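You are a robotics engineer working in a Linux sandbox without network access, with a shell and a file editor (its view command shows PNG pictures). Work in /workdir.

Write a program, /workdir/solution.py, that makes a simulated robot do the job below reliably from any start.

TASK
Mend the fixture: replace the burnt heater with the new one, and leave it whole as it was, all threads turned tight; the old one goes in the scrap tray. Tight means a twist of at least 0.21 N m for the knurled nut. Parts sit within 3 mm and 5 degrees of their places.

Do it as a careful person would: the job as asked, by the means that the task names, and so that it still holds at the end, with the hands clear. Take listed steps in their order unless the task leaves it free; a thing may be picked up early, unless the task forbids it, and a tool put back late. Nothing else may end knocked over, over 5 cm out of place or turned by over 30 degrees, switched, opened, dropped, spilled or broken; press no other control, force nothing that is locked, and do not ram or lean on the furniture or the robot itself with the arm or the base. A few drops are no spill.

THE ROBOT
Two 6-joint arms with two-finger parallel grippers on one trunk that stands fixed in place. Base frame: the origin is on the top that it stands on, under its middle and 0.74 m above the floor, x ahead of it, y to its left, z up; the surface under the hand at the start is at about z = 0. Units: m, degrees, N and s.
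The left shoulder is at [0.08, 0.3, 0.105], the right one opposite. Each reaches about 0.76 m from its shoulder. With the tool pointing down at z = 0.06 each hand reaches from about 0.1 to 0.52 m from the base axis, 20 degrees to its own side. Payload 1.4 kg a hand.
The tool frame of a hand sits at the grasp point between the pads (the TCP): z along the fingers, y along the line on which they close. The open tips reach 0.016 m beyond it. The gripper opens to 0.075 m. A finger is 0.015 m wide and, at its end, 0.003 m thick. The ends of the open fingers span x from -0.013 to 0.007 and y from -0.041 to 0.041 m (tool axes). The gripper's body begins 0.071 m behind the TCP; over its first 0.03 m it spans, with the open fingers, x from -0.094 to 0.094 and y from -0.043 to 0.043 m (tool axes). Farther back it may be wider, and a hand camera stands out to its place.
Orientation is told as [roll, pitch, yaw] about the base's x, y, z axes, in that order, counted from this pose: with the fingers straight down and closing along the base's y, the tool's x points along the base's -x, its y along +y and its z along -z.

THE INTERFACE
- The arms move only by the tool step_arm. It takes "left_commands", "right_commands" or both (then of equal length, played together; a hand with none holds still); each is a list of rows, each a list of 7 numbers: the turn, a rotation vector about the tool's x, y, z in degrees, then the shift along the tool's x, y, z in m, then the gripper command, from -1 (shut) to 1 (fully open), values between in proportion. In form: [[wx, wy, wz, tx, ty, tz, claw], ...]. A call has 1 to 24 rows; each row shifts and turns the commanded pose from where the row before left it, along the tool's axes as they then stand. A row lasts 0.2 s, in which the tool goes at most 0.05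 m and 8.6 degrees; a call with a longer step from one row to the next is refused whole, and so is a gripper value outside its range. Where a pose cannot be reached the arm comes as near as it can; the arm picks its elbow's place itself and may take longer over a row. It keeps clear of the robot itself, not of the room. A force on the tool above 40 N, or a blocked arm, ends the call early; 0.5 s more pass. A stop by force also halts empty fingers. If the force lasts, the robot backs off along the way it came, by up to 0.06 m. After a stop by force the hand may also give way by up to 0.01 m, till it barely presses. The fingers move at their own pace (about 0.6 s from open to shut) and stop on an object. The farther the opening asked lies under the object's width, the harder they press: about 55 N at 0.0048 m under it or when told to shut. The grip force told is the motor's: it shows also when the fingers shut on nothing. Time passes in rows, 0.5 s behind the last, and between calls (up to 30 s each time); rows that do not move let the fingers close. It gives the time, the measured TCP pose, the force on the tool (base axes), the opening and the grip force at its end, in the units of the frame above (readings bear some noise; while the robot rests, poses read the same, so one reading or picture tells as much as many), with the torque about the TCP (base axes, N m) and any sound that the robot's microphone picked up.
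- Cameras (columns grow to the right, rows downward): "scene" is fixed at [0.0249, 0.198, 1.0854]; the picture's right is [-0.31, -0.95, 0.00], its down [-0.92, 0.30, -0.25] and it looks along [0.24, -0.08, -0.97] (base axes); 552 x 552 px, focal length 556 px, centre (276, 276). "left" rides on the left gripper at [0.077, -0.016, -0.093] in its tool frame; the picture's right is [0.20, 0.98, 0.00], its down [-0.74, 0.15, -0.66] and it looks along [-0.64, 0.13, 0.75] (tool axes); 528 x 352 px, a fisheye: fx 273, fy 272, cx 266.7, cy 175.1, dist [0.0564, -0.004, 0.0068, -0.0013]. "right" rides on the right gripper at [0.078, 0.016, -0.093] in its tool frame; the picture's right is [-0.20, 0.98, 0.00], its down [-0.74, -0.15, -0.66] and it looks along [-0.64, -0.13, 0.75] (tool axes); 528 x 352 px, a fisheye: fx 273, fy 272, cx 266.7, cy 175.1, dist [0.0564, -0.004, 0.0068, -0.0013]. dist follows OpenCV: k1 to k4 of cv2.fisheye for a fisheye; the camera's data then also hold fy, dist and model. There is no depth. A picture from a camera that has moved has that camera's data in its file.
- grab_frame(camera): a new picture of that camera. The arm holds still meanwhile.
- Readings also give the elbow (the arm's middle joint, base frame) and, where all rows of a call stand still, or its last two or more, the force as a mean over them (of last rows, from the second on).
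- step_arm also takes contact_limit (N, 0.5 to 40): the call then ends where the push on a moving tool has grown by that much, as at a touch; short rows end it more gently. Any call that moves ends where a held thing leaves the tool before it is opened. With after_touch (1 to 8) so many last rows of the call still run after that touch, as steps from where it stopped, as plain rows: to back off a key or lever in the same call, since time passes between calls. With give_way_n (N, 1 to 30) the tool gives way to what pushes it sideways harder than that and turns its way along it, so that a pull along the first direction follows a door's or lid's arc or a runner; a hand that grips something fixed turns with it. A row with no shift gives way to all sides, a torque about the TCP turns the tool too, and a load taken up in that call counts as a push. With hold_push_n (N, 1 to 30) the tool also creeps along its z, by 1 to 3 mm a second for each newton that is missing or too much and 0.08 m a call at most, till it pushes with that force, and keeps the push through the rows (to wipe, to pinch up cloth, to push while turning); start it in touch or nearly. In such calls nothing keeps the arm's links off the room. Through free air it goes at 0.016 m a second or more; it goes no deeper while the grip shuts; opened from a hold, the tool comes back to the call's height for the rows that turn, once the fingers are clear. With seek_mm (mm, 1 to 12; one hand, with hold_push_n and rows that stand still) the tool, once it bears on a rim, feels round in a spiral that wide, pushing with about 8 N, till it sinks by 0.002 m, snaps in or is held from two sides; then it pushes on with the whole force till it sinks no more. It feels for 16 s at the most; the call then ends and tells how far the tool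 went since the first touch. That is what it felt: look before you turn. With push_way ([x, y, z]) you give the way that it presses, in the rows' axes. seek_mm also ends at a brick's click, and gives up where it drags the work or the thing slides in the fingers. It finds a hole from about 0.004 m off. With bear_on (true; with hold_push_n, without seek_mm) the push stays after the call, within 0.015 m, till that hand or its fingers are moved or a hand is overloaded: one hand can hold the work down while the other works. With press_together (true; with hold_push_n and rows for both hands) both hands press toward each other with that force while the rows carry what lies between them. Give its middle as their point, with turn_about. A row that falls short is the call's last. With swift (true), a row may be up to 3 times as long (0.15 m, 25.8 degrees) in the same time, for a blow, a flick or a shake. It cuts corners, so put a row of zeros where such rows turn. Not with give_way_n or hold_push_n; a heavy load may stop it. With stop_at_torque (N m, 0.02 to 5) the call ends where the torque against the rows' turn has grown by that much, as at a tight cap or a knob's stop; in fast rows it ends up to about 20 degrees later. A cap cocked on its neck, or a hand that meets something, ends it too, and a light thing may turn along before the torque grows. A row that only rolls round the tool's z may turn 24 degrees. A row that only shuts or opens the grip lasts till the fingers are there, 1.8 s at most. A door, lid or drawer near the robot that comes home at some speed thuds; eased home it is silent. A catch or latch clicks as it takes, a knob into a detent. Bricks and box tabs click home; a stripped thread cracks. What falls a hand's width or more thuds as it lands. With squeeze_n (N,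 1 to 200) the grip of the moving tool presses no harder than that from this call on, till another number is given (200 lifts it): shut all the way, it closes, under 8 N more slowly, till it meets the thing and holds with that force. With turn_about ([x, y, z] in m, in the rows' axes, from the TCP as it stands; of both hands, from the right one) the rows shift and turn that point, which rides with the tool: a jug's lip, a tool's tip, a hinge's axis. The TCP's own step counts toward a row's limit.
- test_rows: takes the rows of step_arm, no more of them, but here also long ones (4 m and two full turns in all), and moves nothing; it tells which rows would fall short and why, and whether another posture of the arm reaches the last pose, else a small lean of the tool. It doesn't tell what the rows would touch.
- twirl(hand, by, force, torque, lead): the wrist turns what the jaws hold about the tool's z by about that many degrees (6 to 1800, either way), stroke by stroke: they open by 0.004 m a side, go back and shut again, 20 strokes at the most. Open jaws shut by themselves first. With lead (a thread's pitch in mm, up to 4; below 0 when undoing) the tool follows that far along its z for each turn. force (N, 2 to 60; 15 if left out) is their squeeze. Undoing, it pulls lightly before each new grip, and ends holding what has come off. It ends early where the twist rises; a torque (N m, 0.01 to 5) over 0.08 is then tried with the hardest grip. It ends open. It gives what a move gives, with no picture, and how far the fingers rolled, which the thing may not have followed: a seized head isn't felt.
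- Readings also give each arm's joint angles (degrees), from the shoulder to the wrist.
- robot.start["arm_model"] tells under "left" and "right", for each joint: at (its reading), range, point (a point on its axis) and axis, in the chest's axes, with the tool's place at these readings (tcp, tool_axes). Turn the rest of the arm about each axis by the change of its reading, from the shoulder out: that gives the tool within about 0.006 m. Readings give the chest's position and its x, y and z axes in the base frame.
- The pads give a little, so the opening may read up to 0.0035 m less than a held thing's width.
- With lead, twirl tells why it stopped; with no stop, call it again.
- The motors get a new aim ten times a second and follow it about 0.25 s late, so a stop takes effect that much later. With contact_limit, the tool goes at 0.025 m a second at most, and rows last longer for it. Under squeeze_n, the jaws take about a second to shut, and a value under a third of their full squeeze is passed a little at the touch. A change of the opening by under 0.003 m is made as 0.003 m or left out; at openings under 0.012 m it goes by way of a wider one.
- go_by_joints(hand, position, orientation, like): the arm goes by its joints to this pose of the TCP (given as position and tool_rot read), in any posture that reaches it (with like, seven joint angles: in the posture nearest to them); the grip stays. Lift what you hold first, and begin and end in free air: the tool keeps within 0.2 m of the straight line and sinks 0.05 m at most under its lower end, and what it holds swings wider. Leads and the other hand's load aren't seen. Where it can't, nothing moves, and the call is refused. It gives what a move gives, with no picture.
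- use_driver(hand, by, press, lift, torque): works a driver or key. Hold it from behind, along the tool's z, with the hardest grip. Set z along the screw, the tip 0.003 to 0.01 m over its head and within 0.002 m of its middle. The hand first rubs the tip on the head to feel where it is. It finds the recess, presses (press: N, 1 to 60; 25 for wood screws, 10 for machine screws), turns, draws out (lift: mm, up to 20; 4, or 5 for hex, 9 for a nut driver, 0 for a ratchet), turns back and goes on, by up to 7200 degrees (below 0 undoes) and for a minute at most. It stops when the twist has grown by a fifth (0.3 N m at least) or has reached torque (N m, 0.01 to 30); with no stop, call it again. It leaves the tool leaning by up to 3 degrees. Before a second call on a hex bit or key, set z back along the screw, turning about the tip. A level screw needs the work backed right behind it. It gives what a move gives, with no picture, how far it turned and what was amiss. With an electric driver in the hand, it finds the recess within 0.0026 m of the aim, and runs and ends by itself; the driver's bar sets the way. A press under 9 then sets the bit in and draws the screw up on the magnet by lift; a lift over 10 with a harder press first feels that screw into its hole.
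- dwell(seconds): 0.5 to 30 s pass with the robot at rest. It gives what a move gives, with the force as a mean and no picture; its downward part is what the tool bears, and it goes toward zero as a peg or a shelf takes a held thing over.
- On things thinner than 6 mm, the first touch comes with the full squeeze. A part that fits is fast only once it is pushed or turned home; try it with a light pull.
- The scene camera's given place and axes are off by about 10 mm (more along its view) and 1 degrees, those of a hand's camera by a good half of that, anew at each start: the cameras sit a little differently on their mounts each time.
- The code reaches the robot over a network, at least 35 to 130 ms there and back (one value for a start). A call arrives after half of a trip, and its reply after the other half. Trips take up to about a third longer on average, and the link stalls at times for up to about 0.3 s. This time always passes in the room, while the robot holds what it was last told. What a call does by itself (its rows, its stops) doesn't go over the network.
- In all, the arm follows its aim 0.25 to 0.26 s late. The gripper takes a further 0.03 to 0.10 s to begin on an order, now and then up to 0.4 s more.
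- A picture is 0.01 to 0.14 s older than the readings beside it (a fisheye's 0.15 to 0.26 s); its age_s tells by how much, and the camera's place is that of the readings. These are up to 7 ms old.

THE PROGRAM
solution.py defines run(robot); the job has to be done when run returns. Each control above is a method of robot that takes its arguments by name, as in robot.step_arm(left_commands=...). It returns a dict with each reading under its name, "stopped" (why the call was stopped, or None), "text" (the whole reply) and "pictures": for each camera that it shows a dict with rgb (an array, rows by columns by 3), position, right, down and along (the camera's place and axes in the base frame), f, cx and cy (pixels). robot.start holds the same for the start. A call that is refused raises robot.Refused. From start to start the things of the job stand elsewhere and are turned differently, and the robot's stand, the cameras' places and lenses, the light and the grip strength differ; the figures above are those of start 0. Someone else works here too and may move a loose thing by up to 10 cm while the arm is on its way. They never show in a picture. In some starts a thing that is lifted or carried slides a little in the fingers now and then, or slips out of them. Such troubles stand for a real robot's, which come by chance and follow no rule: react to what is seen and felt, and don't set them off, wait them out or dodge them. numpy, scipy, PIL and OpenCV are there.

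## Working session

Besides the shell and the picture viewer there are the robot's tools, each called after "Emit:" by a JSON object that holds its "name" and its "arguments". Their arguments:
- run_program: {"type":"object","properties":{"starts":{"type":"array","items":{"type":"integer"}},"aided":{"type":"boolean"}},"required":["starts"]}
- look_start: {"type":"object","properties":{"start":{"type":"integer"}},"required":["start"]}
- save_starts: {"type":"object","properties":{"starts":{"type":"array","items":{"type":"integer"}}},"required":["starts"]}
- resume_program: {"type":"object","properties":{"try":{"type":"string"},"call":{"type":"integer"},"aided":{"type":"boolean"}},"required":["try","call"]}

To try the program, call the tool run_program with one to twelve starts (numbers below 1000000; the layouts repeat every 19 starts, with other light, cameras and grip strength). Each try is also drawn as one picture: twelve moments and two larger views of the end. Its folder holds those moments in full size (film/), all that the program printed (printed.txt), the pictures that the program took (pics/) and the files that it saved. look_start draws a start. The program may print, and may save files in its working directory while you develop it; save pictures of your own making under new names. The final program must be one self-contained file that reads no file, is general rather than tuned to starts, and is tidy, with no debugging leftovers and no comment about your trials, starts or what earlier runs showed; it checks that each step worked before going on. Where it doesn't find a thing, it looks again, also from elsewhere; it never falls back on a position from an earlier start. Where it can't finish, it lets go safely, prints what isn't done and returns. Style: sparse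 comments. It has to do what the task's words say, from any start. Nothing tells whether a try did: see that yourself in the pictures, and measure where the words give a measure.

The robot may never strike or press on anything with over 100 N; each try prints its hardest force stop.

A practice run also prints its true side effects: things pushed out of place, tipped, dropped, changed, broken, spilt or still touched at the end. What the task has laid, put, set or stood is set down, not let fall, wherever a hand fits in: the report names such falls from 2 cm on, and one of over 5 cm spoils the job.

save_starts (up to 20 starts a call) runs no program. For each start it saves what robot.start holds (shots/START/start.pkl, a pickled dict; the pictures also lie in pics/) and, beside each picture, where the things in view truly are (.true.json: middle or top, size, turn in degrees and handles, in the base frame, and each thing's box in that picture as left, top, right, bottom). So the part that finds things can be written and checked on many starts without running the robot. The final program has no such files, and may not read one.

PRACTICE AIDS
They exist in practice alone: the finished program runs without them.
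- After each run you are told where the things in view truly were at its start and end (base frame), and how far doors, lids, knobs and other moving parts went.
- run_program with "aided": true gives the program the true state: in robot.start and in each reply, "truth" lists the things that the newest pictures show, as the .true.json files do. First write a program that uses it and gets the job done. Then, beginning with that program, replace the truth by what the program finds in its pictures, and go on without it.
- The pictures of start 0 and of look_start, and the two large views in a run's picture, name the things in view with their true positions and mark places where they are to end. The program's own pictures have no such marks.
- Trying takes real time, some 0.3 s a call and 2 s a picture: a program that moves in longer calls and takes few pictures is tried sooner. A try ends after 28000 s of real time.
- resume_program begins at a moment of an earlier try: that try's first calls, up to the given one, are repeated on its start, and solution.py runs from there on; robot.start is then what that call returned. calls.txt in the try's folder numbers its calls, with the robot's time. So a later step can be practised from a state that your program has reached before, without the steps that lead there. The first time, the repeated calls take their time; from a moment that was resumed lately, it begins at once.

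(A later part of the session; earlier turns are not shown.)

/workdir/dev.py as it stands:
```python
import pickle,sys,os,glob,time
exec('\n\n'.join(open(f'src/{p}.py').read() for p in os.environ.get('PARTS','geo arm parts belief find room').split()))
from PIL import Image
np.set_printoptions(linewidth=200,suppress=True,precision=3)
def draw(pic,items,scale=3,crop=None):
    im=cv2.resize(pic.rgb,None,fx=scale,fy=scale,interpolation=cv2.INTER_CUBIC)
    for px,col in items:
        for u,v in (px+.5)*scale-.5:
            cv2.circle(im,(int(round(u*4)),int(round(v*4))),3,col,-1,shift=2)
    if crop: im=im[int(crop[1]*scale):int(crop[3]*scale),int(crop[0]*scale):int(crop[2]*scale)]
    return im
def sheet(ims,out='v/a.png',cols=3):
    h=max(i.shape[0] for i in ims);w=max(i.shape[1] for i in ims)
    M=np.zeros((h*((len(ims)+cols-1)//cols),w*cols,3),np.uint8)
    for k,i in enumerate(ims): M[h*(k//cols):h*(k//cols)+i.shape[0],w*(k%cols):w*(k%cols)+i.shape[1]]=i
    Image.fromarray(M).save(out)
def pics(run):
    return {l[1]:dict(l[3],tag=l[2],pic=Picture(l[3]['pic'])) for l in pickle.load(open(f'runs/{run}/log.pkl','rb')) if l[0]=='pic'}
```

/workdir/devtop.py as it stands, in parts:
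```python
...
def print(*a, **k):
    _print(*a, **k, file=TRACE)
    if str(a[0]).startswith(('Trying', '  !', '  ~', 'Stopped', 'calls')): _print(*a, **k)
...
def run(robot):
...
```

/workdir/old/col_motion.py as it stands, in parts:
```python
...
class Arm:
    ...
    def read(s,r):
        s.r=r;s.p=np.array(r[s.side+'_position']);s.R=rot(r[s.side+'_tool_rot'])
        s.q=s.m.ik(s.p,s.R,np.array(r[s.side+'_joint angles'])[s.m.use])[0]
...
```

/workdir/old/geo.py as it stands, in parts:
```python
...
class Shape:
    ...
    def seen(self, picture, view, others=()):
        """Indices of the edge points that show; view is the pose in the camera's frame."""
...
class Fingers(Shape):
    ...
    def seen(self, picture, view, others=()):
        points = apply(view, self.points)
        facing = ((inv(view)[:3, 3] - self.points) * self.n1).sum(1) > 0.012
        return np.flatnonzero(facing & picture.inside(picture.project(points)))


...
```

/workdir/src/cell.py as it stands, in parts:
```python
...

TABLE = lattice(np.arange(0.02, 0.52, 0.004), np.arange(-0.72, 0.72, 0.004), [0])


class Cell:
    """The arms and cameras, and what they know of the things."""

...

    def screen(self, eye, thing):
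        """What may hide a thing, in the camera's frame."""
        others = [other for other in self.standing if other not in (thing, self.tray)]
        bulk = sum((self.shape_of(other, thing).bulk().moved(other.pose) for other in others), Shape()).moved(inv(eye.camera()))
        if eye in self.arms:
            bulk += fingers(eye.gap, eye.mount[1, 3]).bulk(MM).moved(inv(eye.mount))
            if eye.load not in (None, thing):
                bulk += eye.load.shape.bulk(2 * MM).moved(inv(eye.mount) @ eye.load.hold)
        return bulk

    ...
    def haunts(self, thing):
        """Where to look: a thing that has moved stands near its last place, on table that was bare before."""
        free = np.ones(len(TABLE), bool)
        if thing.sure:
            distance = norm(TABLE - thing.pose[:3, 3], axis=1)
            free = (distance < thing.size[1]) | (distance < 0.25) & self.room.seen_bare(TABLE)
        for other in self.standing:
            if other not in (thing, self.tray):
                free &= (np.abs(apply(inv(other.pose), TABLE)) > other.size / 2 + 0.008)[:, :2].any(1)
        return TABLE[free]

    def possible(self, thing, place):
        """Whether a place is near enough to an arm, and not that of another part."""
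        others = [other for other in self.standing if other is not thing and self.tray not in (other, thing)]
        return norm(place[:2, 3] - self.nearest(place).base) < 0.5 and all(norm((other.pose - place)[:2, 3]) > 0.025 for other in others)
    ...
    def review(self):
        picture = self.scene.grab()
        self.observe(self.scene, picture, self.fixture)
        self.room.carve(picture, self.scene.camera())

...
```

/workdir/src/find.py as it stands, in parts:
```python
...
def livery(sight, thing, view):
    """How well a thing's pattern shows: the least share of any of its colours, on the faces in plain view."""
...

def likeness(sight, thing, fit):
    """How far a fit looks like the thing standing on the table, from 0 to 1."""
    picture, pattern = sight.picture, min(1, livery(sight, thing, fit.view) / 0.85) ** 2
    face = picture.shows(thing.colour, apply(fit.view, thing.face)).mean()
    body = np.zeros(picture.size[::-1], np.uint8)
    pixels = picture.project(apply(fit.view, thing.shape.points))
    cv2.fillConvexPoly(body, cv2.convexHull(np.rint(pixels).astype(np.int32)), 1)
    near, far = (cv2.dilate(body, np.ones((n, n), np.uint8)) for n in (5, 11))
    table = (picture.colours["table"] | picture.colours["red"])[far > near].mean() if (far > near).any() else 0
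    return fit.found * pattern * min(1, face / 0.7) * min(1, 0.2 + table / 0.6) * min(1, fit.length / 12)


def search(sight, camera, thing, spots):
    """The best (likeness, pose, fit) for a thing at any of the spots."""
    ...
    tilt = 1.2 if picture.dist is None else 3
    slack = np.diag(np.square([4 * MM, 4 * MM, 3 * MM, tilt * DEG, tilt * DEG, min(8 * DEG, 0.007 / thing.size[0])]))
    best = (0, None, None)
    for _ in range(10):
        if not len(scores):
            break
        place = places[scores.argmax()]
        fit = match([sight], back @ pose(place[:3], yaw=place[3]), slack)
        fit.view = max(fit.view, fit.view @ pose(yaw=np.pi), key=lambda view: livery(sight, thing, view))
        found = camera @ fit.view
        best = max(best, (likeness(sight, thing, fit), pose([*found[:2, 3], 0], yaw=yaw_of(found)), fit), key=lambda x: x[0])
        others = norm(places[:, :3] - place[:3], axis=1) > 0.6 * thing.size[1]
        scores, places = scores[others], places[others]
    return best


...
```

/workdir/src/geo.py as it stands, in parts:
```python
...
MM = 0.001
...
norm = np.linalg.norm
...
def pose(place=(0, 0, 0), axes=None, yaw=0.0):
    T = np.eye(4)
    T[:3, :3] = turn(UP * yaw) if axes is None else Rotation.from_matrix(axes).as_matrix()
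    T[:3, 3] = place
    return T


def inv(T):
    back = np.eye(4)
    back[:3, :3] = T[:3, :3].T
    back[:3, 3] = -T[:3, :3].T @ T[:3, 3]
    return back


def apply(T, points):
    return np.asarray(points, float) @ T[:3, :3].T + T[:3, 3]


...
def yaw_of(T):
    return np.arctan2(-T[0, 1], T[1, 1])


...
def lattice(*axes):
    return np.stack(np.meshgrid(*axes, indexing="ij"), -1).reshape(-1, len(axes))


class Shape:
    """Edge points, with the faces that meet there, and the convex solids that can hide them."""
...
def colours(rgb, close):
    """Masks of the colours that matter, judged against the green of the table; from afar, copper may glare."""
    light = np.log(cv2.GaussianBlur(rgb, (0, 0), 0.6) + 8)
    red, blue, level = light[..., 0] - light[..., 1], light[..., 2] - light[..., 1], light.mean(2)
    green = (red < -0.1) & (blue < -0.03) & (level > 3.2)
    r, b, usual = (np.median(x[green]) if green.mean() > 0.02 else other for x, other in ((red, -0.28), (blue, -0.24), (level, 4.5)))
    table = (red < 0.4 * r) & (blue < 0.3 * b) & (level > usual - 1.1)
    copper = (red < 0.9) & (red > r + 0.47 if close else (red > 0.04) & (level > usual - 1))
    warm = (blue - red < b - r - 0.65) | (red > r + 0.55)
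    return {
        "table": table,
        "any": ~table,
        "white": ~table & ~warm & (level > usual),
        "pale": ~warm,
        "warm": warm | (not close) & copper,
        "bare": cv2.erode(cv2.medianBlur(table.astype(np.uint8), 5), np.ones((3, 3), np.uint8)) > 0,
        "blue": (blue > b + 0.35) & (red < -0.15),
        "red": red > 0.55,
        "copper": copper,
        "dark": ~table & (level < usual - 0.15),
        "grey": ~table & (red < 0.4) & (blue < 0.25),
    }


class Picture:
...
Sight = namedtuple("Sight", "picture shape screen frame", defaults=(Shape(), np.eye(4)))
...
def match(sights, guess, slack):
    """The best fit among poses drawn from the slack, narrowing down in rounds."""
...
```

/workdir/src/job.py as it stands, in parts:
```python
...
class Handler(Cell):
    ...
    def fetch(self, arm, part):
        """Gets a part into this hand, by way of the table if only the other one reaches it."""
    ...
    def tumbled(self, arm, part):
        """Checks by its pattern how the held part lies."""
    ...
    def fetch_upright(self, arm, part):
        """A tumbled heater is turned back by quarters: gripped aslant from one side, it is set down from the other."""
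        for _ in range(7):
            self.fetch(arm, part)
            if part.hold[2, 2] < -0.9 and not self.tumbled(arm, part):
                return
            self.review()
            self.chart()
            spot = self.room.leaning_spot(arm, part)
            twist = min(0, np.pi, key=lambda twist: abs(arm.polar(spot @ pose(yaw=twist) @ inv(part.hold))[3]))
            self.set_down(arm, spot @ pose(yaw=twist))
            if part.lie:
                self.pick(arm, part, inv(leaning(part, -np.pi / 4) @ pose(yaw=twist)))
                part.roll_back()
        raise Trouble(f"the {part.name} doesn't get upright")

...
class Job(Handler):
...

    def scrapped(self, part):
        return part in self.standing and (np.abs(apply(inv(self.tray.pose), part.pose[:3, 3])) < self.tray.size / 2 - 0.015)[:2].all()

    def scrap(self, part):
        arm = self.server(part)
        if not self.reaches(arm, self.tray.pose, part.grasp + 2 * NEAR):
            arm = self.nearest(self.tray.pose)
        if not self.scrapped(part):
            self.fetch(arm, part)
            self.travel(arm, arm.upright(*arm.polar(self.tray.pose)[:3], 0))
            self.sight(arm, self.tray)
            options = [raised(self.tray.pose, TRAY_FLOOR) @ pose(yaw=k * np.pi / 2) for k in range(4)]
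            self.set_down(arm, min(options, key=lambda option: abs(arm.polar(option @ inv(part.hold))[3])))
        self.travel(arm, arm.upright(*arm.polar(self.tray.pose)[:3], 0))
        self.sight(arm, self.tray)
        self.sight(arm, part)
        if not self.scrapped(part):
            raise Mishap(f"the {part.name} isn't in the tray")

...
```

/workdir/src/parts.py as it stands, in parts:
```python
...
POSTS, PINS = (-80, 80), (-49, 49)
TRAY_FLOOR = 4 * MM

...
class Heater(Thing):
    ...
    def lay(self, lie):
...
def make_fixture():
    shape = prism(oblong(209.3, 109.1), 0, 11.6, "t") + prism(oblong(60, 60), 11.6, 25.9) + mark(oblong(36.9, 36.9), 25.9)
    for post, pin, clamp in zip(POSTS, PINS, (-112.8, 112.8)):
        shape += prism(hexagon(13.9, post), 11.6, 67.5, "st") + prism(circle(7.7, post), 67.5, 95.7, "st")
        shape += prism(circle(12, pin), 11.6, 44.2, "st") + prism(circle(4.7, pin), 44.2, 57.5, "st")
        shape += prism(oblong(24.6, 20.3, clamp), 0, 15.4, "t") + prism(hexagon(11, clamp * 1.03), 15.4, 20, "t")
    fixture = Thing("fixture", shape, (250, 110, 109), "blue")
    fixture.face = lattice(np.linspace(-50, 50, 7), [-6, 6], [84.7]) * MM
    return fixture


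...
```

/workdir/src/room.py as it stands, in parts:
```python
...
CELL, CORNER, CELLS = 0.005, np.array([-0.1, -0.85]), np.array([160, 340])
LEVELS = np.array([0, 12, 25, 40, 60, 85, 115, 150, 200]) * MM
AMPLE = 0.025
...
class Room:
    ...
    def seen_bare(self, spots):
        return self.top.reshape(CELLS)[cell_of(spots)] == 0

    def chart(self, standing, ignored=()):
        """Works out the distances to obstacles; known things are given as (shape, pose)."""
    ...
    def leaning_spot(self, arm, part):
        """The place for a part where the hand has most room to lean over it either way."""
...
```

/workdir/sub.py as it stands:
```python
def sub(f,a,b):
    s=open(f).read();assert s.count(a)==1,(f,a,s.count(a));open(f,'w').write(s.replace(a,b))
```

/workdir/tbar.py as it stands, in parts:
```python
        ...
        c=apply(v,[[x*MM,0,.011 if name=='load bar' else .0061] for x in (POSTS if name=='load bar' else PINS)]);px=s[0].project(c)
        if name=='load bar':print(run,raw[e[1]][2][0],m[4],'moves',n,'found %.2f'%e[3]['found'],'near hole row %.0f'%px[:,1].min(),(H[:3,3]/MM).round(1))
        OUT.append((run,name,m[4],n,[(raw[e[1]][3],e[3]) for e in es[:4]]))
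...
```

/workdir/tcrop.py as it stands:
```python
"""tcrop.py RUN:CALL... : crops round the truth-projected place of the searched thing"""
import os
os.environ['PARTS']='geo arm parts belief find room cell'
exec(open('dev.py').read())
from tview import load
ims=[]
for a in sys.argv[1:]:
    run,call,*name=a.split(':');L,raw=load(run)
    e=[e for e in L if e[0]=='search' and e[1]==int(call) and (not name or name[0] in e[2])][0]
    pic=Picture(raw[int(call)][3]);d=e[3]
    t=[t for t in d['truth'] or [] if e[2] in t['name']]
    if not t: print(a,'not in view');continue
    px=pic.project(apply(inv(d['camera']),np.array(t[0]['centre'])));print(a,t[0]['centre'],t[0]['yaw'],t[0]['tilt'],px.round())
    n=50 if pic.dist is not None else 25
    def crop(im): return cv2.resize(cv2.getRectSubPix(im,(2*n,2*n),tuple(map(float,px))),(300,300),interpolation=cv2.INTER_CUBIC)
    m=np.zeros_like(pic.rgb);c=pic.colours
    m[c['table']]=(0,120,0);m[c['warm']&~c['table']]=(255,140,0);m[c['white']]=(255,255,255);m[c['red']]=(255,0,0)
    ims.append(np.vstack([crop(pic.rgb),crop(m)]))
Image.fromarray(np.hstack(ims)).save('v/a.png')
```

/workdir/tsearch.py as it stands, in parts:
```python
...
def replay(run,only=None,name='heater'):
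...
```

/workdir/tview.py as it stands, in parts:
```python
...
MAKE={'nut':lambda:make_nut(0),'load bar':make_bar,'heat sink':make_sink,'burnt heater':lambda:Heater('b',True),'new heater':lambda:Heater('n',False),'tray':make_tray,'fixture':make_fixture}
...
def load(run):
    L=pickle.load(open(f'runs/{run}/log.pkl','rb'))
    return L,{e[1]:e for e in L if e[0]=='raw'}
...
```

```bash
cd /workdir && cat > tsearch2.py <<'E'
from tsearch import *
from multiprocessing import Pool
runs=[r for r in sorted(os.listdir('runs')) if r.startswith(('037','038'))]
with Pool(2) as p: out=sum(p.map(replay,runs,1),[])
pickle.dump(out,open(sys.argv[1],'wb'))
E
cat > tsearch3.py <<'E'
import pickle,sys,collections,numpy as np
for f in sys.argv[1:]:
    out=pickle.load(open(f,'rb'));C=collections.defaultdict(lambda:[0,0,0,0]);bad=[]
    for o in out:
        hit=o['like']>=(0.38 if o['cam']=='scene' else 0.44);near=0<=o['err']<25
        k=(o['run'][:3]+o['run'][-4:],o['name'][:3],tuple(o['truth'][0]) if o['truth'] else None,o['truth'][1] if o['truth'] else None)
        lie=None if not o['truth'] else round(o['truth'][1]/90)
        C[k][0]+=o['vis'];C[k][1]+=hit and near and lie==o['lie'];C[k][2]+=hit and near and lie!=o['lie'];C[k][3]+=hit and not near
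    print(f,np.sum(list(C.values()),0),'(visible, right, wrong lie, false)')
    if f==sys.argv[-1]:
        for k,v in C.items():
            if v[0]>v[1] or v[2] or v[3]: print('  ',k,[int(x) for x in v])
E
time python3 tsearch2.py S0.pkl; python3 tsearch3.py S0.pkl
```

```text
S0.pkl [230  51  11  23] (visible, right, wrong lie, false)
   ('0373000', 'new', (0.163, -0.624, 0.014), 0) [2, 1, 1, 0]
   ('0373000', 'new', (0.161, -0.625, 0.016), 90) [2, 1, 0, 0]
   ('0373000', 'new', (0.163, -0.624, 0.016), 90) [4, 2, 0, 0]
   ('0373000', 'new', (0.162, -0.624, 0.016), 90) [6, 3, 0, 0]
   ('0373000', 'new', (0.162, -0.625, 0.016), 90) [2, 1, 0, 0]
   ('0373000', 'new', (0.16, -0.623, 0.016), 90) [2, 1, 0, 0]
   ('0373002', 'new', (0.244, -0.161, 0.014), 0) [1, 0, 0, 1]
   ('0373002', 'new', (0.114, 0.072, 0.014), 0) [13, 8, 0, 0]
   ('0373005', 'new', None, None) [0, 0, 0, 1]
   ('0373005', 'new', (0.084, -0.637, 0.016), 90) [4, 3, 0, 0]
   ('0373005', 'new', (0.136, -0.631, 0.016), 90) [2, 1, 1, 0]
   ('0373005', 'new', (0.135, -0.631, 0.016), 90) [2, 1, 1, 0]
   ('0373005', 'new', (0.135, -0.63, 0.016), 90) [2, 1, 1, 0]
   ('0373007', 'new', None, None) [0, 0, 0, 1]
   ('0373007', 'new', (0.311, 0.38, 0.016), 90) [3, 1, 1, 0]
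   ('0373007', 'new', (0.31, 0.378, 0.014), 0) [2, 1, 0, 0]
   ('0373007', 'new', (0.44, 0.549, 0.014), 0) [17, 2, 0, 0]
   ('0383002', 'new', (0.244, -0.161, 0.014), 0) [1, 0, 0, 1]
   ('0383002', 'new', (0.101, 0.045, 0.016), 90) [3, 0, 1, 1]
   ('0383023', 'bur', None, None) [0, 0, 0, 1]
   ('0383023', 'bur', (0.35, -0.155, 0.018), 180) [6, 0, 3, 0]
   ('0383024', 'bur', (0.336, -0.351, 0.03), 18) [9, 0, 0, 3]
   ('0383024', 'new', (0.342, -0.421, 0.016), 90) [1, 0, 0, 0]
   ('0383024', 'new', (0.117, -0.609, 0.016), 90) [12, 1, 1, 0]
   ('0383026', 'bur', (0.325, 0.138, 0.028), 90) [40, 0, 0, 6]
   ('0383029', 'bur', (0.188, -0.347, 0.018), 180) [1, 0, 1, 0]
   ('0383029', 'new', (0.238, -0.358, 0.02), 90) [69, 0, 0, 8]
   ('0383031', 'new', (0.24, -0.108, 0.014), 0) [2, 1, 0, 0]
real	4m59.626s
user	9m9.678s
sys	0m3.259s
```

```bash
cd /workdir && python3 tcrop.py 038_start3029:309 038_start3029:311 038_start3029:314 038_start3029:315 038_start3029:317 038_start3029:320 && cp v/a.png v/b.png && python3 tcrop.py $(python3 - <<'E'
import pickle
o=[o for o in pickle.load(open('S0.pkl','rb')) if o['run'].endswith('3026') and o['vis']][:6]
print(' '.join(f"{x['run']}:{x['call']}" for x in o))
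E
) && python3 -c "
from PIL import Image;import numpy as np
a,b=[np.array(Image.open(f'v/{x}.png')) for x in 'ba'];Image.fromarray(np.vstack([a,b[:300]])).save('v/a.png')"
```

```text
038_start3029:309 [0.238, -0.358, 0.02] -6.0 90 [196. -36.]
038_start3029:311 [0.238, -0.358, 0.02] -6.0 90 [368.  10.]
038_start3029:314 [0.238, -0.358, 0.02] -6.0 90 [185. 119.]
038_start3029:315 [0.238, -0.358, 0.02] -6.0 90 [366. 347.]
038_start3029:317 [0.238, -0.358, 0.02] -6.0 90 [189.  35.]
038_start3029:320 [0.238, -0.358, 0.02] -6.0 90 [203. 100.]
038_start3026:1 [0.553, 0.211, 0.133] -85.0 0 [304.  93.]
038_start3026:301 [0.325, 0.138, 0.028] 47.0 90 [333. 110.]
038_start3026:303 [0.325, 0.138, 0.028] 47.0 90 [226. 131.]
038_start3026:307 [0.325, 0.138, 0.028] 47.0 90 [273. 246.]
038_start3026:309 [0.325, 0.138, 0.028] 47.0 90 [98. 93.]
038_start3026:310 [0.325, 0.138, 0.028] 47.0 90 [273. 246.]
```

View /workdir/v/a.png

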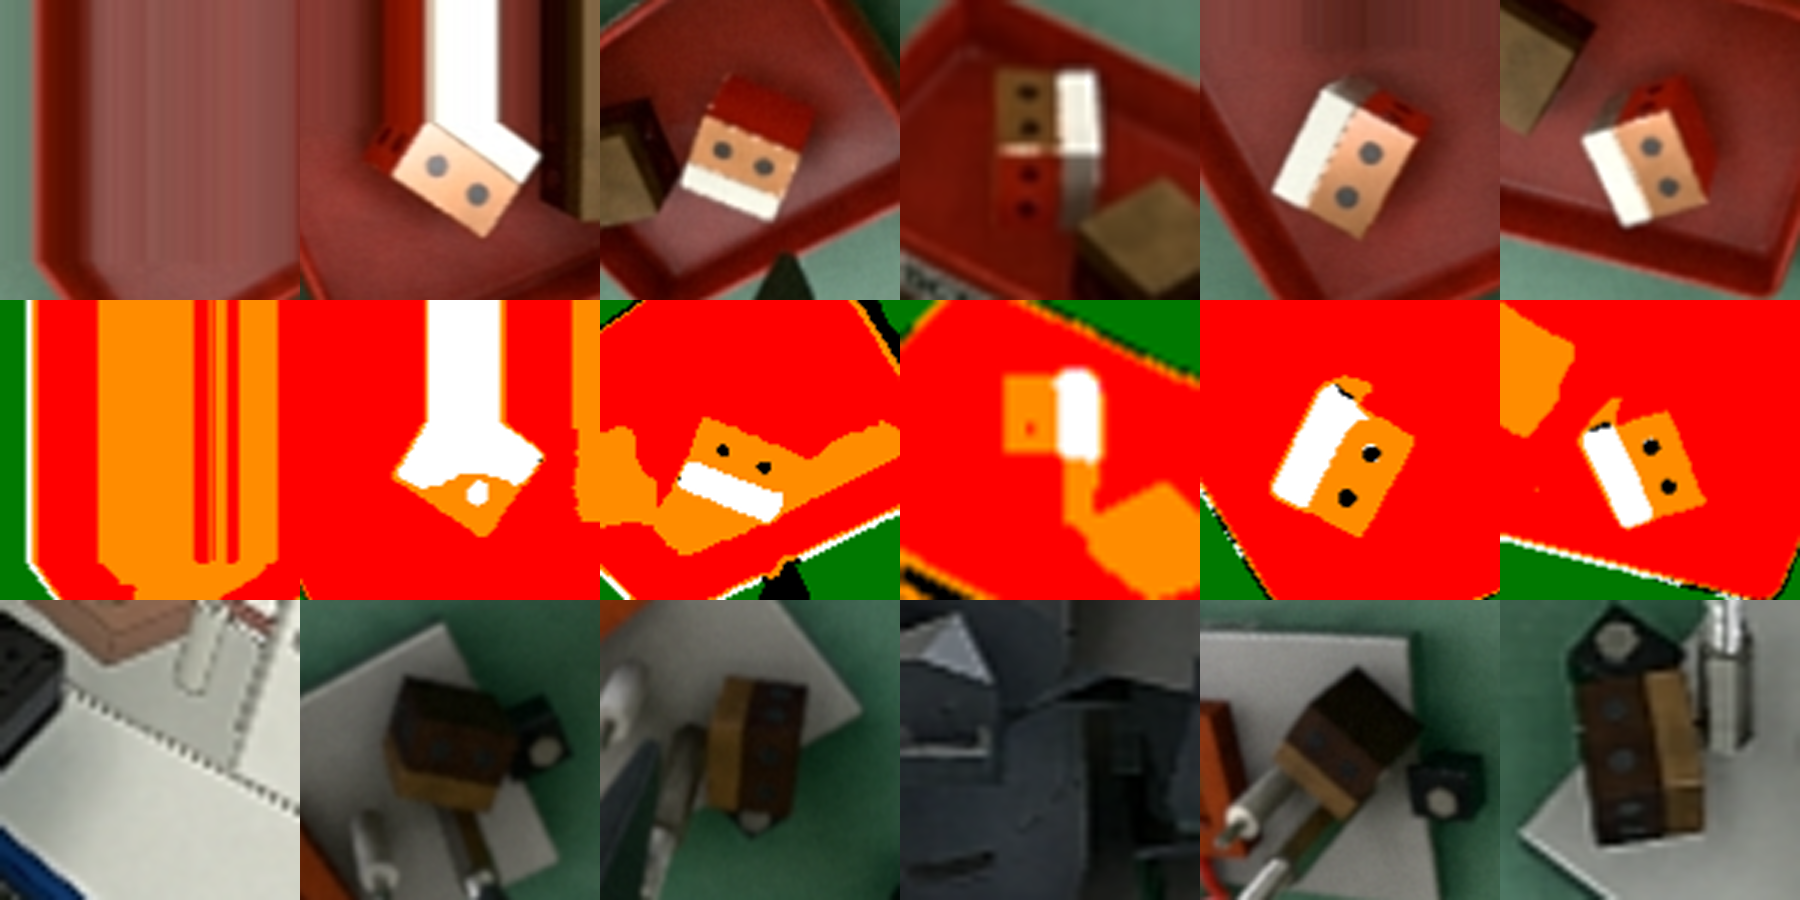

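```bash
cd /workdir && for d in runs/*; do grep -h -A3 "left the tool" $d/printed.txt 2>/dev/null | grep -h "truth\|PERCH" | cut -c1-130 | sed "s|^|${d#runs/} |"; done | head -60; echo; grep -l "left the tool" runs/*/printed.txt | wc -l; ls runs | wc -l
```

```text
017_start22   ! truth [('sample heat sink', [0.35, -0.25, 0.06], -90.0, 0)]
017_start31   ! truth [('sample heat sink', [0.269, 0.316, 0.014], 13.0, 0)]
017_start56   ! truth [('new heater', [0.318, -0.035, 0.032], -45.0, 0)]
026_start71   ! truth [('sample heat sink', [0.243, 0.508, 0.014], 21.0, 0)]
026_start73   ! truth [('load bar', [0.351, -0.25, 0.079], -90.0, 0)]
026_start73   ! PERCHED 213 load bar True 0.61 [ 0.2 -0.3  0.8 -1.7  0.2  0. ] [([0.351, -0.25, 0.079], -90.0, 0)]
028_start1012   ! truth [('new heater', [0.158, -0.006, 0.014], -27.0, 0)]
034_start2094   ! truth [('burnt heater', [0.438, 0.198, 0.016], 75.0, 90)]
034_start2094   ! PERCHED 296 burnt heater False 0.04 [0. 0. 0. 0. 0. 0.] [([0.438, 0.198, 0.016], 75.0, 90)]
034_start2094   ! truth [('load bar', [0.243, 0.417, 0.006], 42.0, 0)]
038_start3024   ! truth [('new heater', [0.34, -0.396, 0.014], 177.0, 0)]
038_start3024   ! truth [('new heater', [0.117, -0.609, 0.016], 114.0, 90)]

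14
138
```

```bash
cd /workdir && cp -r src old/src038 && cat > t.py <<'E'
from sub import sub
sub('src/geo.py','''    warm = (blue - red < b - r - 0.65) | (red > r + 0.55)
''','''    warm = (blue - red < b - r - 0.65) | (red > r + 0.55)
    part = ~table & (red < 0.9)
''')
sub('src/geo.py','"any": ~table,','"any": part,')
sub('src/geo.py','"dark": ~table & (level','"dark": part & (level')
sub('src/find.py','''        fit.view = max(fit.view, fit.view @ pose(yaw=np.pi), key=lambda view: livery(sight, thing, view))
''','''        if thing.patches and thing.lie == 1:
            fit = match([sight], max((fit.view @ pose(yaw=twist) for twist in thing.twists), key=lambda view: livery(sight, thing, view)), slack)
''')
E
PYTHONPATH=. python3 t.py; cat > t.py <<'E'
from tsearch import *
import tsearch
_l=likeness
def lk(sight,thing,fit):
    v=_l(sight,thing,fit)
    if v>0.1 and thing.lie==1: print('   lie',thing.lie,'found %.2f'%fit.found,'liv',[round(float(livery(sight,thing,fit.view@pose(yaw=k*np.pi/2))),2) for k in range(4)],'like %.2f'%v)
    return v
tsearch.likeness=lk
for o in replay('038_start3024',[407,409,412,421,416,418]): print(o['call'],o['err'],np.round(o['likes'],2))
L,raw=load('038_start3029')
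calls=[e[1] for e in L if e[0]=='search' and e[1]>335 and e[3]['lie']==0]
for o in replay('038_start3029',calls[14:24]): print(o['call'],o['cam'],o['vis'],o['err'],np.round(o['likes'],2))
print([(e[1],len(e[3]['spots'])) for e in L if e[0]=='search' and e[3]['lie']==0][:40])
E
python3 t.py
```

```text
   lie 1 found 0.65 liv [1.0, 0.55, 0.27, 0.55] like 0.65
   lie 1 found 0.63 liv [1.0, 0.55, 0.27, 0.55] like 0.63
   lie 1 found 0.64 liv [1.0, 0.55, 0.27, 0.55] like 0.64
   lie 1 found 0.53 liv [1.0, 0.55, 0.09, 0.55] like 0.53
   lie 1 found 0.36 liv [0.46, 0.33, 0.14, 0.37] like 0.11
   lie 1 found 0.66 liv [0.5, 0.1, 0.2, 0.3] like 0.23
   lie 1 found 0.52 liv [1.0, 0.55, 0.27, 0.55] like 0.52
   lie 1 found 0.51 liv [1.0, 0.55, 0.27, 0.55] like 0.51
   lie 1 found 0.51 liv [1.0, 0.55, 0.27, 0.55] like 0.51
   lie 1 found 0.50 liv [1.0, 0.55, 0.27, 0.55] like 0.50
   lie 1 found 0.47 liv [1.0, 0.45, 0.09, 0.45] like 0.47
   lie 1 found 0.63 liv [0.9, 0.4, 0.09, 0.4] like 0.63
   lie 1 found 0.63 liv [0.9, 0.4, 0.09, 0.4] like 0.63
407 11.667339111946909 [0.36 0.65 0.06]
409 12.2953700408037 [0.26 0.53 0.04]
412 12.505333479442788 [0.03 0.23 0.46]
416 12.59097479866714 [0.31 0.52 0.05]
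418 11.872305330538522 [0.26 0.47 0.04]
421 11.89492349589788 [0.21 0.63 0.1 ]
   lie 1 found 0.25 liv [0.71, 0.4, 0.33, 0.55] like 0.10
   lie 1 found 0.21 liv [1.0, 0.14, 0.14, 0.14] like 0.21
   lie 1 found 0.12 liv [0.8, 0.47, 0.43, 0.55] like 0.11
   lie 1 found 0.28 liv [1.0, 1.0, 0.5, 0.5] like 0.23
   lie 1 found 0.20 liv [1.0, 0.14, 0.14, 0.14] like 0.20
   lie 1 found 0.23 liv [1.0, 1.0, 1.0, 1.0] like 0.23
   lie 1 found 0.24 liv [1.0, 0.14, 0.14, 0.14] like 0.17
   lie 1 found 0.35 liv [0.5, 0.11, 0.1, 0.11] like 0.12
   lie 1 found 0.19 liv [1.0, 0.14, 0.14, 0.14] like 0.19
   lie 1 found 0.17 liv [1.0, 1.0, 1.0, 1.0] like 0.17
   lie 1 found 0.18 liv [1.0, 1.0, 1.0, 1.0] like 0.18
365 right True 58.953258994159505 [0.07 0.05 0.02]
367 right True 172.70270085989077 [0. 0. 0.]
370 right True 46.461610856566075 [0.26 0.1  0.  ]
371 scene True 115.70332528928894 [0.04 0.21 0.19]
373 right True 157.68609201346788 [0.05 0.23 0.  ]
374 scene True 195.77461256416865 [0.   0.23 0.12]
376 right True 55.949596266668266 [0.2  0.12 0.04]
378 right False 182.8336671592495 [0.   0.03 0.  ]
379 scene True 113.27288952001564 [0.15 0.19 0.15]
381 right False 182.18868239639966 [0.   0.01 0.  ]
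[(1, 45000), (1, 42932), (1, 42932), (18, 42722), (275, 41410), (277, 41408), (280, 41409), (309, 7252), (311, 7258), (314, 7261), (315, 7261), (317, 7261), (318, 7261), (320, 7263), (322, 7264), (323, 7264), (325, 7262), (329, 7262), (330, 7262), (332, 7262), (334, 7262), (337, 6988), (339, 7066), (342, 7071), (343, 7071), (345, 7071), (346, 7071), (348, 7071), (350, 7071), (351, 7071), (353, 7071), (356, 7071), (357, 7071), (359, 7071), (361, 7071), (365, 6952), (367, 6954), (370, 6956), (371, 6956), (373, 6956)]
```

```bash
cd /workdir && cat > t.py <<'E'
from sub import sub
sub('src/cell.py','''        """Where to look: a thing that has moved stands near its last place, on table that was bare before."""
        free = np.ones(len(TABLE), bool)
        if thing.sure:
            distance = norm(TABLE - thing.pose[:3, 3], axis=1)
            free = (distance < thing.size[1]) | (distance < 0.25) & self.room.seen_bare(TABLE)
        for other in self.standing:
            if other not in (thing, self.tray):
                free &= (np.abs(apply(inv(other.pose), TABLE)) > other.size / 2 + 0.008)[:, :2].any(1)
        return TABLE[free]
''','''        """Where to look: a thing that has moved stands near its last place, on table that was bare before.
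        A heater may also have fallen into the tray or onto the fixture's plate."""
        spots, fallen = TABLE, thing.hold is not None and thing in (self.old, self.new)
        if thing.sure:
            distance = norm(TABLE - thing.pose[:3, 3], axis=1)
            spots = TABLE[(distance < thing.size[1]) | (distance < 0.25) & self.room.seen_bare(TABLE)]
        if fallen:
            spots = np.r_[spots, apply(self.tray.pose, TRAY)]
        for other in self.standing:
            if other not in (thing, self.tray):
                spots = spots[(np.abs(apply(inv(other.pose), spots)) > other.size / 2 + 0.008)[:, :2].any(1)]
        return np.r_[spots, apply(self.fixture.pose, PLATE)] if fallen else spots
''')
sub('src/cell.py','''0.004), [0])

''','''0.004), [0])
TRAY = lattice(np.arange(-48, 49, 4) * MM, np.arange(-32, 33, 4) * MM, [TRAY_FLOOR])
PLATE = np.array([spot for spot in lattice(np.arange(-104, 105, 4), np.arange(-52, 53, 4), [PLATE_TOP]) if np.abs(spot).max() > 42]) * MM

''')
sub('src/parts.py','TRAY_FLOOR = 4 * MM','TRAY_FLOOR, PLATE_TOP = 4 * MM, 11.6')
s=open('src/parts.py').read().replace(', 11.6,',', PLATE_TOP,').replace('0, 11.6, "t"','0, PLATE_TOP, "t"');open('src/parts.py','w').write(s)
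sub('src/find.py','''def likeness(sight, thing, fit):
    """How far a fit looks like the thing standing on the table, from 0 to 1."""''','''def likeness(sight, thing, fit, ground):
    """How far a fit looks like the thing standing on ground of that colour, from 0 to 1."""''')
sub('src/find.py','''    table = (picture.colours["table"] | picture.colours["red"])[far > near].mean() if (far > near).any() else 0
    return fit.found * pattern * min(1, face / 0.7) * min(1, 0.2 + table / 0.6)''','''    clear = (picture.colours[ground] | picture.colours["red"])[far > near].mean() if (far > near).any() else 0
    return fit.found * pattern * min(1, face / 0.7) * min(1, 0.2 + clear / 0.6)''')
sub('src/find.py','''        found = camera @ fit.view
        best = max(best, (likeness(sight, thing, fit), pose([*found[:2, 3], 0], yaw=yaw_of(found)), fit), key=lambda x: x[0])
''','''        found, like = camera @ fit.view, likeness(sight, thing, fit, "pale" if place[2] > 2 * TRAY_FLOOR else "table")
        if like > best[0]:
            best = (like, pose([*found[:2, 3], place[2]], yaw=yaw_of(found)), fit)
''')
sub('src/room.py','[0, 12, 25,','[0, 14, 25,')
sub('src/job.py','''        for _ in range(7):
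            self.fetch(arm, part)
            if part.hold[2, 2] < -0.9 and not self.tumbled(arm, part):
                return
            self.review()
            self.chart()
            spot = self.room.leaning_spot(arm, part)
''','''        spot = None
        for _ in range(7):
            self.fetch(arm, part)
            if part.hold[2, 2] < -0.9 and not self.tumbled(arm, part):
                return
            if spot is None:
                self.review()
                self.chart()
                spot = self.room.leaning_spot(arm, part)
''')
E
PYTHONPATH=. python3 t.py; grep -n "PLATE_TOP\|11\.6" src/*.py | cut -c1-200; grep -n "likeness" *.py | cut -c1-120
```

```text
src/cell.py:5:PLATE = np.array([spot for spot in lattice(np.arange(-104, 105, 4), np.arange(-52, 53, 4), [PLATE_TOP]) if np.abs(spot).max() > 42]) * MM
src/parts.py:4:TRAY_FLOOR, PLATE_TOP = 4 * MM, 11.6
src/parts.py:85:    shape = prism(oblong(209.3, 109.1), 0, PLATE_TOP, "t") + prism(oblong(60, 60), PLATE_TOP, 25.9) + mark(oblong(36.9, 36.9), 25.9)
src/parts.py:87:        shape += prism(hexagon(13.9, post), PLATE_TOP, 67.5, "st") + prism(circle(7.7, post), 67.5, 95.7, "st")
src/parts.py:88:        shape += prism(circle(12, pin), PLATE_TOP, 44.2, "st") + prism(circle(4.7, pin), 44.2, 57.5, "st")
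src/parts.py:106:    shape = prism(oblong(111.6, 53.7), 0, 6.1) + prism(oblong(80, 53.7), 6.1, 27, "s")
src/parts.py:109:    return Thing("heat sink", shape, (111.6, 53.7, 27), "grey", 180, (0, 0, 46), 25, 11.5)
solution.py:857:def likeness(sight, thing, fit):
solution.py:870:    """The best (likeness, pose, fit) for a thing at any of the spots."""
solution.py:895:        best = max(best, (likeness(sight, thing, fit), pose([*found[:2, 3], 0], yaw=yaw_of(found)), fit)
t.py:33:sub('src/find.py','''def likeness(sight, thing, fit):
t.py:34:    """How far a fit looks like the thing standing on the table, from 0 to 1."""''','''def likeness(sight, thing
t.py:40:        best = max(best, (likeness(sight, thing, fit), pose([*found[:2, 3], 0], yaw=yaw_of(found)), fit), key=la
t.py:41:''','''        found, like = camera @ fit.view, likeness(sight, thing, fit, "pale" if place[2] > 2 * TRAY_FLOOR 
```

```bash
cd /workdir && cat > tplate.py <<'E'
from tsearch import *
from multiprocessing import Pool
def one(run):
    L,raw=load(run);seen=set();out=[];fx=None
    for e in L:
        if e[0]=='fit' and e[2]=='fixture': fx=e[3]['pose']
        if e[0]!='search' or 'heater' not in e[2] or e[1] in seen or fx is None or e[1]<100: continue
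        seen.add(e[1]);d=e[3];pic=Picture(raw[e[1]][3])
        if len(seen)>16: break
        for name in ('burnt heater','new heater'):
            res=[]
            for lie in range(2 if name[0]=='b' else 3):
                g=MAKE[name]().lay(lie)
                res.append((*search(Sight(pic,g.shape,Shape([],d['screen'])),d['camera'],g,apply(fx,PLATE)),lie))
            b=max(res,key=lambda r:r[0]);t=[t for t in d['truth'] or [] if name in t['name']]
            if b[0]>0.25: out.append((run[-4:],e[1],raw[e[1]][2][0],name[:3],'lie',b[3],'%.2f'%b[0],(inv(fx)@b[1])[:2,3].round(3)*1000,'true',t and (apply(inv(fx),t[0]['centre']).round(3)*1000,t[0]['tilt'])))
    return out,len(seen)
with Pool(2) as p:
    for out,n in p.map(one,[r for r in sorted(os.listdir('runs')) if r.startswith('038')],1):
        print(n)
        for o in out: print(*o)
E
time python3 tplate.py
```

```text
5
3002 278 l new lie 2 0.28 [-76.  44.] true (array([-304.,   90.,   14.]), 0)
3002 356 r new lie 1 0.26 [62. 31.] true (array([-100.,  238.,   16.]), 90)
3002 362 s new lie 2 0.32 [-87. -28.] true (array([-100.,  237.,   16.]), 90)
2
3020 280 r new lie 2 0.25 [75. 52.] true (array([-315.,  187.,   14.]), 0)
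5
3021 280 l new lie 2 0.28 [80. 47.] true (array([-308.,   99.,   14.]), 0)
3021 285 l new lie 2 0.37 [-14. -44.] true (array([-308.,   99.,   14.]), 0)
3021 286 s bur lie 0 0.42 [-110.   52.] true (array([-88., 214.,  16.]), 90)
3021 286 s new lie 0 0.42 [-110.   52.] true (array([-308.,   99.,   14.]), 0)
3021 368 r new lie 0 0.26 [-40.  29.] true (array([-228.,  112.,   20.]), 90)
11
3023 290 s bur lie 0 0.32 [97. -2.] true []
3023 290 s new lie 1 0.30 [ 78. -33.] true []
3023 338 r bur lie 1 0.39 [-39.  15.] true (array([-258.,  -52.,   18.]), 180)
3023 338 r new lie 0 0.34 [-36.  14.] true (array([-139.,  165.,   14.]), 0)
3023 340 r bur lie 0 0.39 [-36.  14.] true (array([-258.,  -52.,   18.]), 180)
3023 340 r new lie 0 0.35 [-36.  14.] true (array([-139.,  165.,   14.]), 0)
3023 342 r bur lie 0 0.36 [-48. -18.] true (array([-258.,  -52.,   18.]), 180)
3023 342 r new lie 1 0.28 [108.  -4.] true (array([-139.,  165.,   14.]), 0)
3023 346 r bur lie 1 0.37 [-41.  15.] true (array([-258.,  -52.,   18.]), 180)
3023 346 r new lie 0 0.33 [-36.  14.] true (array([-139.,  165.,   14.]), 0)
3023 348 r bur lie 0 0.38 [-36.  14.] true (array([-258.,  -52.,   18.]), 180)
3023 348 r new lie 0 0.35 [-36.  14.] true (array([-139.,  165.,   14.]), 0)
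3023 350 r bur lie 0 0.35 [-46. -17.] true (array([-258.,  -52.,   18.]), 180)
3023 350 r new lie 2 0.26 [42. 17.] true (array([-139.,  165.,   14.]), 0)
17
3024 277 r bur lie 0 0.45 [-99.  16.] true (array([-109.,   -3.,   30.]), 18)
3024 277 r new lie 0 0.45 [-99.  16.] true (array([-153.,   -8.,   14.]), 0)
3024 279 r bur lie 1 0.40 [-101.   14.] true (array([-109.,   -3.,   30.]), 18)
3024 279 r new lie 0 0.37 [-99.  13.] true (array([-153.,   -8.,   14.]), 0)
3024 282 r bur lie 0 0.40 [-102.   11.] true (array([-109.,   -3.,   30.]), 18)
3024 282 r new lie 0 0.40 [-102.   11.] true (array([-153.,   -8.,   14.]), 0)
3024 289 r bur lie 1 0.37 [-102.   17.] true (array([-109.,   -3.,   30.]), 18)
3024 289 r new lie 1 0.34 [41. 39.] true (array([-153.,   -8.,   14.]), 0)
3024 293 s bur lie 1 0.34 [-109.   20.] true (array([-109.,   -3.,   30.]), 18)
3024 293 s new lie 0 0.32 [-106.   19.] true (array([-153.,   -8.,   14.]), 0)
3024 295 r bur lie 1 0.38 [-100.   12.] true (array([-109.,   -3.,   30.]), 18)
3024 295 r new lie 0 0.29 [-100.   16.] true (array([-153.,   -8.,   14.]), 0)
3024 296 s bur lie 1 0.54 [-99.  15.] true (array([-109.,   -3.,   30.]), 18)
3024 296 s new lie 2 0.31 [-105.  -28.] true (array([-153.,   -8.,   14.]), 0)
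3024 300 r bur lie 1 0.39 [-101.   13.] true (array([-109.,   -3.,   30.]), 18)
3024 300 r new lie 0 0.34 [15. 33.] true (array([-153.,   -8.,   14.]), 0)
3024 301 s bur lie 0 0.56 [-99.  14.] true (array([-109.,   -3.,   30.]), 18)
3024 301 s new lie 2 0.33 [-105.  -27.] true (array([-153.,   -8.,   14.]), 0)
3024 327 r bur lie 0 0.51 [-99.  17.] true (array([-109.,   -3.,   30.]), 18)
3024 327 r new lie 0 0.51 [-97.  15.] true (array([-154.,   -6.,   14.]), 0)
3024 352 r bur lie 0 0.54 [-98.  18.] true (array([-108.,    2.,   30.]), 15)
3024 352 r new lie 0 0.47 [-97.  20.] true (array([-179.,   -8.,   16.]), 90)
17
3026 301 l bur lie 1 0.46 [88. 24.] true (array([88., 22., 28.]), 90)
3026 301 l new lie 2 0.38 [ 89. -14.] true (array([ 24., 180.,  14.]), 0)
3026 303 l bur lie 1 0.42 [87. 26.] true (array([88., 22., 28.]), 90)
3026 306 l bur lie 1 0.41 [88. 25.] true (array([88., 22., 28.]), 90)
3026 306 l new lie 2 0.27 [ 53. -25.] true (array([ 24., 180.,  14.]), 0)
3026 307 s bur lie 1 0.35 [65. 13.] true (array([88., 22., 28.]), 90)
3026 307 s new lie 2 0.48 [-90. -27.] true (array([ 24., 180.,  14.]), 0)
3026 309 l bur lie 0 0.62 [87. 22.] true (array([88., 22., 28.]), 90)
3026 309 l new lie 0 0.32 [90. 26.] true (array([ 24., 179.,  14.]), 0)
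3026 310 s bur lie 1 0.53 [87. 26.] true (array([88., 22., 28.]), 90)
3026 310 s new lie 2 0.47 [-90. -27.] true (array([ 24., 179.,  14.]), 0)
3026 314 l bur lie 0 0.34 [74. -1.] true (array([88., 21., 28.]), 90)
3026 315 s bur lie 0 0.35 [76. 21.] true (array([88., 21., 28.]), 90)
3026 315 s new lie 2 0.48 [-90. -27.] true (array([ 24., 179.,  14.]), 0)
3026 317 l bur lie 1 0.51 [75. 10.] true (array([88., 21., 28.]), 90)
3026 317 l new lie 1 0.43 [75. 10.] true (array([ 24., 179.,  14.]), 0)
3026 321 s bur lie 1 0.56 [87. 26.] true (array([88., 20., 28.]), 90)
3026 321 s new lie 2 0.47 [-90. -27.] true (array([ 23., 178.,  14.]), 0)
3026 328 r new lie 1 0.27 [-88.  24.] true (array([ 23., 178.,  14.]), 0)
17
3029 275 r bur lie 1 0.33 [-54. -43.] true (array([-148.,  163.,   18.]), 180)
3029 275 r new lie 2 0.40 [-89.  47.] true (array([-282.,  -11.,   14.]), 0)
3029 277 r bur lie 1 0.28 [-35.  20.] true (array([-148.,  163.,   18.]), 180)
3029 277 r new lie 2 0.40 [-98.  39.] true (array([-282.,  -11.,   14.]), 0)
3029 280 r new lie 2 0.70 [-80.  39.] true (array([-282.,  -11.,   14.]), 0)
3029 309 r bur lie 1 0.28 [85.  7.] true (array([-148.,  162.,   18.]), 180)
3029 311 r bur lie 1 0.31 [-36.  16.] true (array([-148.,  162.,   18.]), 180)
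3029 311 r new lie 2 0.38 [-99.  37.] true (array([-159.,  112.,   20.]), 90)
3029 314 r new lie 2 0.52 [-83.  32.] true (array([-159.,  112.,   20.]), 90)
3029 315 s new lie 2 0.35 [101. -17.] true (array([-159.,  112.,   20.]), 90)
3029 317 r new lie 2 0.38 [-88.  47.] true (array([-159.,  112.,   20.]), 90)
3029 318 s bur lie 0 0.36 [-71. -16.] true (array([-148.,  162.,   18.]), 180)
3029 318 s new lie 2 0.35 [101. -17.] true (array([-159.,  112.,   20.]), 90)
3029 320 r new lie 2 0.30 [-81.  39.] true (array([-159.,  112.,   20.]), 90)
3029 323 s bur lie 1 0.54 [-96. -41.] true (array([-148.,  162.,   18.]), 180)
3029 323 s new lie 1 0.54 [-95. -41.] true (array([-159.,  112.,   20.]), 90)
3029 325 r new lie 2 0.27 [76. 49.] true (array([-159.,  112.,   20.]), 90)
3029 330 s bur lie 0 0.38 [-71. -17.] true (array([-148.,  162.,   18.]), 180)
3029 330 s new lie 2 0.34 [101. -17.] true (array([-159.,  112.,   20.]), 90)
2
3031 390 r bur lie 1 0.26 [-80. -53.] true (array([-207.,   11.,   20.]), 90)
real	1m34.166s
user	2m52.748s
sys	0m0.902s
```

```bash
cd /workdir && cp old/src038/{cell,parts,room}.py src/ && cp old/src038/find.py src/ && cat > t.py <<'E'
from sub import sub
sub('src/find.py','''        fit.view = max(fit.view, fit.view @ pose(yaw=np.pi), key=lambda view: livery(sight, thing, view))
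''','''        if thing.patches and thing.lie == 1:
            fit = match([sight], max((fit.view @ pose(yaw=twist) for twist in thing.twists), key=lambda view: livery(sight, thing, view)), slack)
''')
sub('src/cell.py','''        """Where to look: a thing that has moved stands near its last place, on table that was bare before."""
''','''        """Where to look: a thing that has moved stands near its last place, on table that was bare before or in the tray."""
''')
sub('src/cell.py','''            free = (distance < thing.size[1]) | (distance < 0.25) & self.room.seen_bare(TABLE)
''','''            free = (distance < thing.size[1]) | (distance < 0.25) & (self.room.seen_bare(TABLE) | self.in_tray(TABLE))
''')
sub('src/cell.py','''    def screen(self, eye, thing):''','''    def in_tray(self, points):
        return self.tray.pose is not None and (np.abs(apply(inv(self.tray.pose), points)) < self.tray.size / 2 - 0.015)[..., :2].all(-1)

    def screen(self, eye, thing):''')
sub('src/job.py','''    def scrapped(self, part):
        return part in self.standing and (np.abs(apply(inv(self.tray.pose), part.pose[:3, 3])) < self.tray.size / 2 - 0.015)[:2].all()

''','')
sub('src/job.py','''        if not self.scrapped(part):
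            self.fetch''','''        if part not in self.standing or not self.in_tray(part.pose[:3, 3]):
            self.fetch''')
sub('src/job.py','''        if not self.scrapped(part):
            raise''','''        if not self.in_tray(part.pose[:3, 3]):
            raise''')
E
PYTHONPATH=. python3 t.py; diff -r old/src038 src | grep -c '^>' ; time python3 tsearch2.py S1.pkl; python3 tsearch3.py S0.pkl S1.pkl
```

```text
17
S0.pkl [230  51  11  23] (visible, right, wrong lie, false)
S1.pkl [230  62  11  19] (visible, right, wrong lie, false)
   ('0373000', 'new', (0.163, -0.624, 0.014), 0) [2, 1, 1, 0]
   ('0373000', 'new', (0.161, -0.625, 0.016), 90) [2, 1, 0, 0]
   ('0373000', 'new', (0.163, -0.624, 0.016), 90) [4, 2, 0, 0]
   ('0373000', 'new', (0.162, -0.624, 0.016), 90) [6, 3, 0, 0]
   ('0373000', 'new', (0.162, -0.625, 0.016), 90) [2, 1, 0, 0]
   ('0373000', 'new', (0.16, -0.623, 0.016), 90) [2, 1, 0, 0]
   ('0373002', 'new', (0.244, -0.161, 0.014), 0) [1, 0, 0, 1]
   ('0373002', 'new', (0.114, 0.072, 0.014), 0) [13, 8, 0, 0]
   ('0373005', 'new', None, None) [0, 0, 0, 1]
   ('0373005', 'new', (0.136, -0.631, 0.016), 90) [2, 1, 1, 0]
   ('0373005', 'new', (0.135, -0.631, 0.016), 90) [2, 1, 1, 0]
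   ('0373005', 'new', (0.135, -0.63, 0.016), 90) [2, 1, 1, 0]
   ('0373007', 'new', None, None) [0, 0, 0, 1]
   ('0373007', 'new', (0.311, 0.38, 0.016), 90) [3, 2, 1, 0]
   ('0373007', 'new', (0.31, 0.378, 0.014), 0) [2, 1, 0, 0]
   ('0373007', 'new', (0.44, 0.549, 0.014), 0) [17, 2, 0, 0]
   ('0383002', 'new', (0.244, -0.161, 0.014), 0) [1, 0, 0, 1]
   ('0383002', 'new', (0.101, 0.045, 0.016), 90) [3, 1, 1, 0]
   ('0383023', 'bur', None, None) [0, 0, 0, 1]
   ('0383023', 'bur', (0.35, -0.155, 0.018), 180) [6, 0, 3, 0]
   ('0383024', 'bur', (0.336, -0.351, 0.03), 18) [9, 0, 0, 0]
   ('0383024', 'new', (0.117, -0.609, 0.016), 90) [12, 8, 1, 2]
   ('0383024', 'new', None, None) [0, 0, 0, 1]
   ('0383026', 'bur', (0.325, 0.138, 0.028), 90) [40, 0, 0, 3]
   ('0383029', 'bur', (0.188, -0.347, 0.018), 180) [1, 0, 1, 0]
   ('0383029', 'new', (0.238, -0.358, 0.02), 90) [69, 0, 0, 8]
   ('0383031', 'new', (0.24, -0.108, 0.014), 0) [2, 1, 0, 0]
real	5m45.899s
user	10m10.682s
sys	0m3.130s
```

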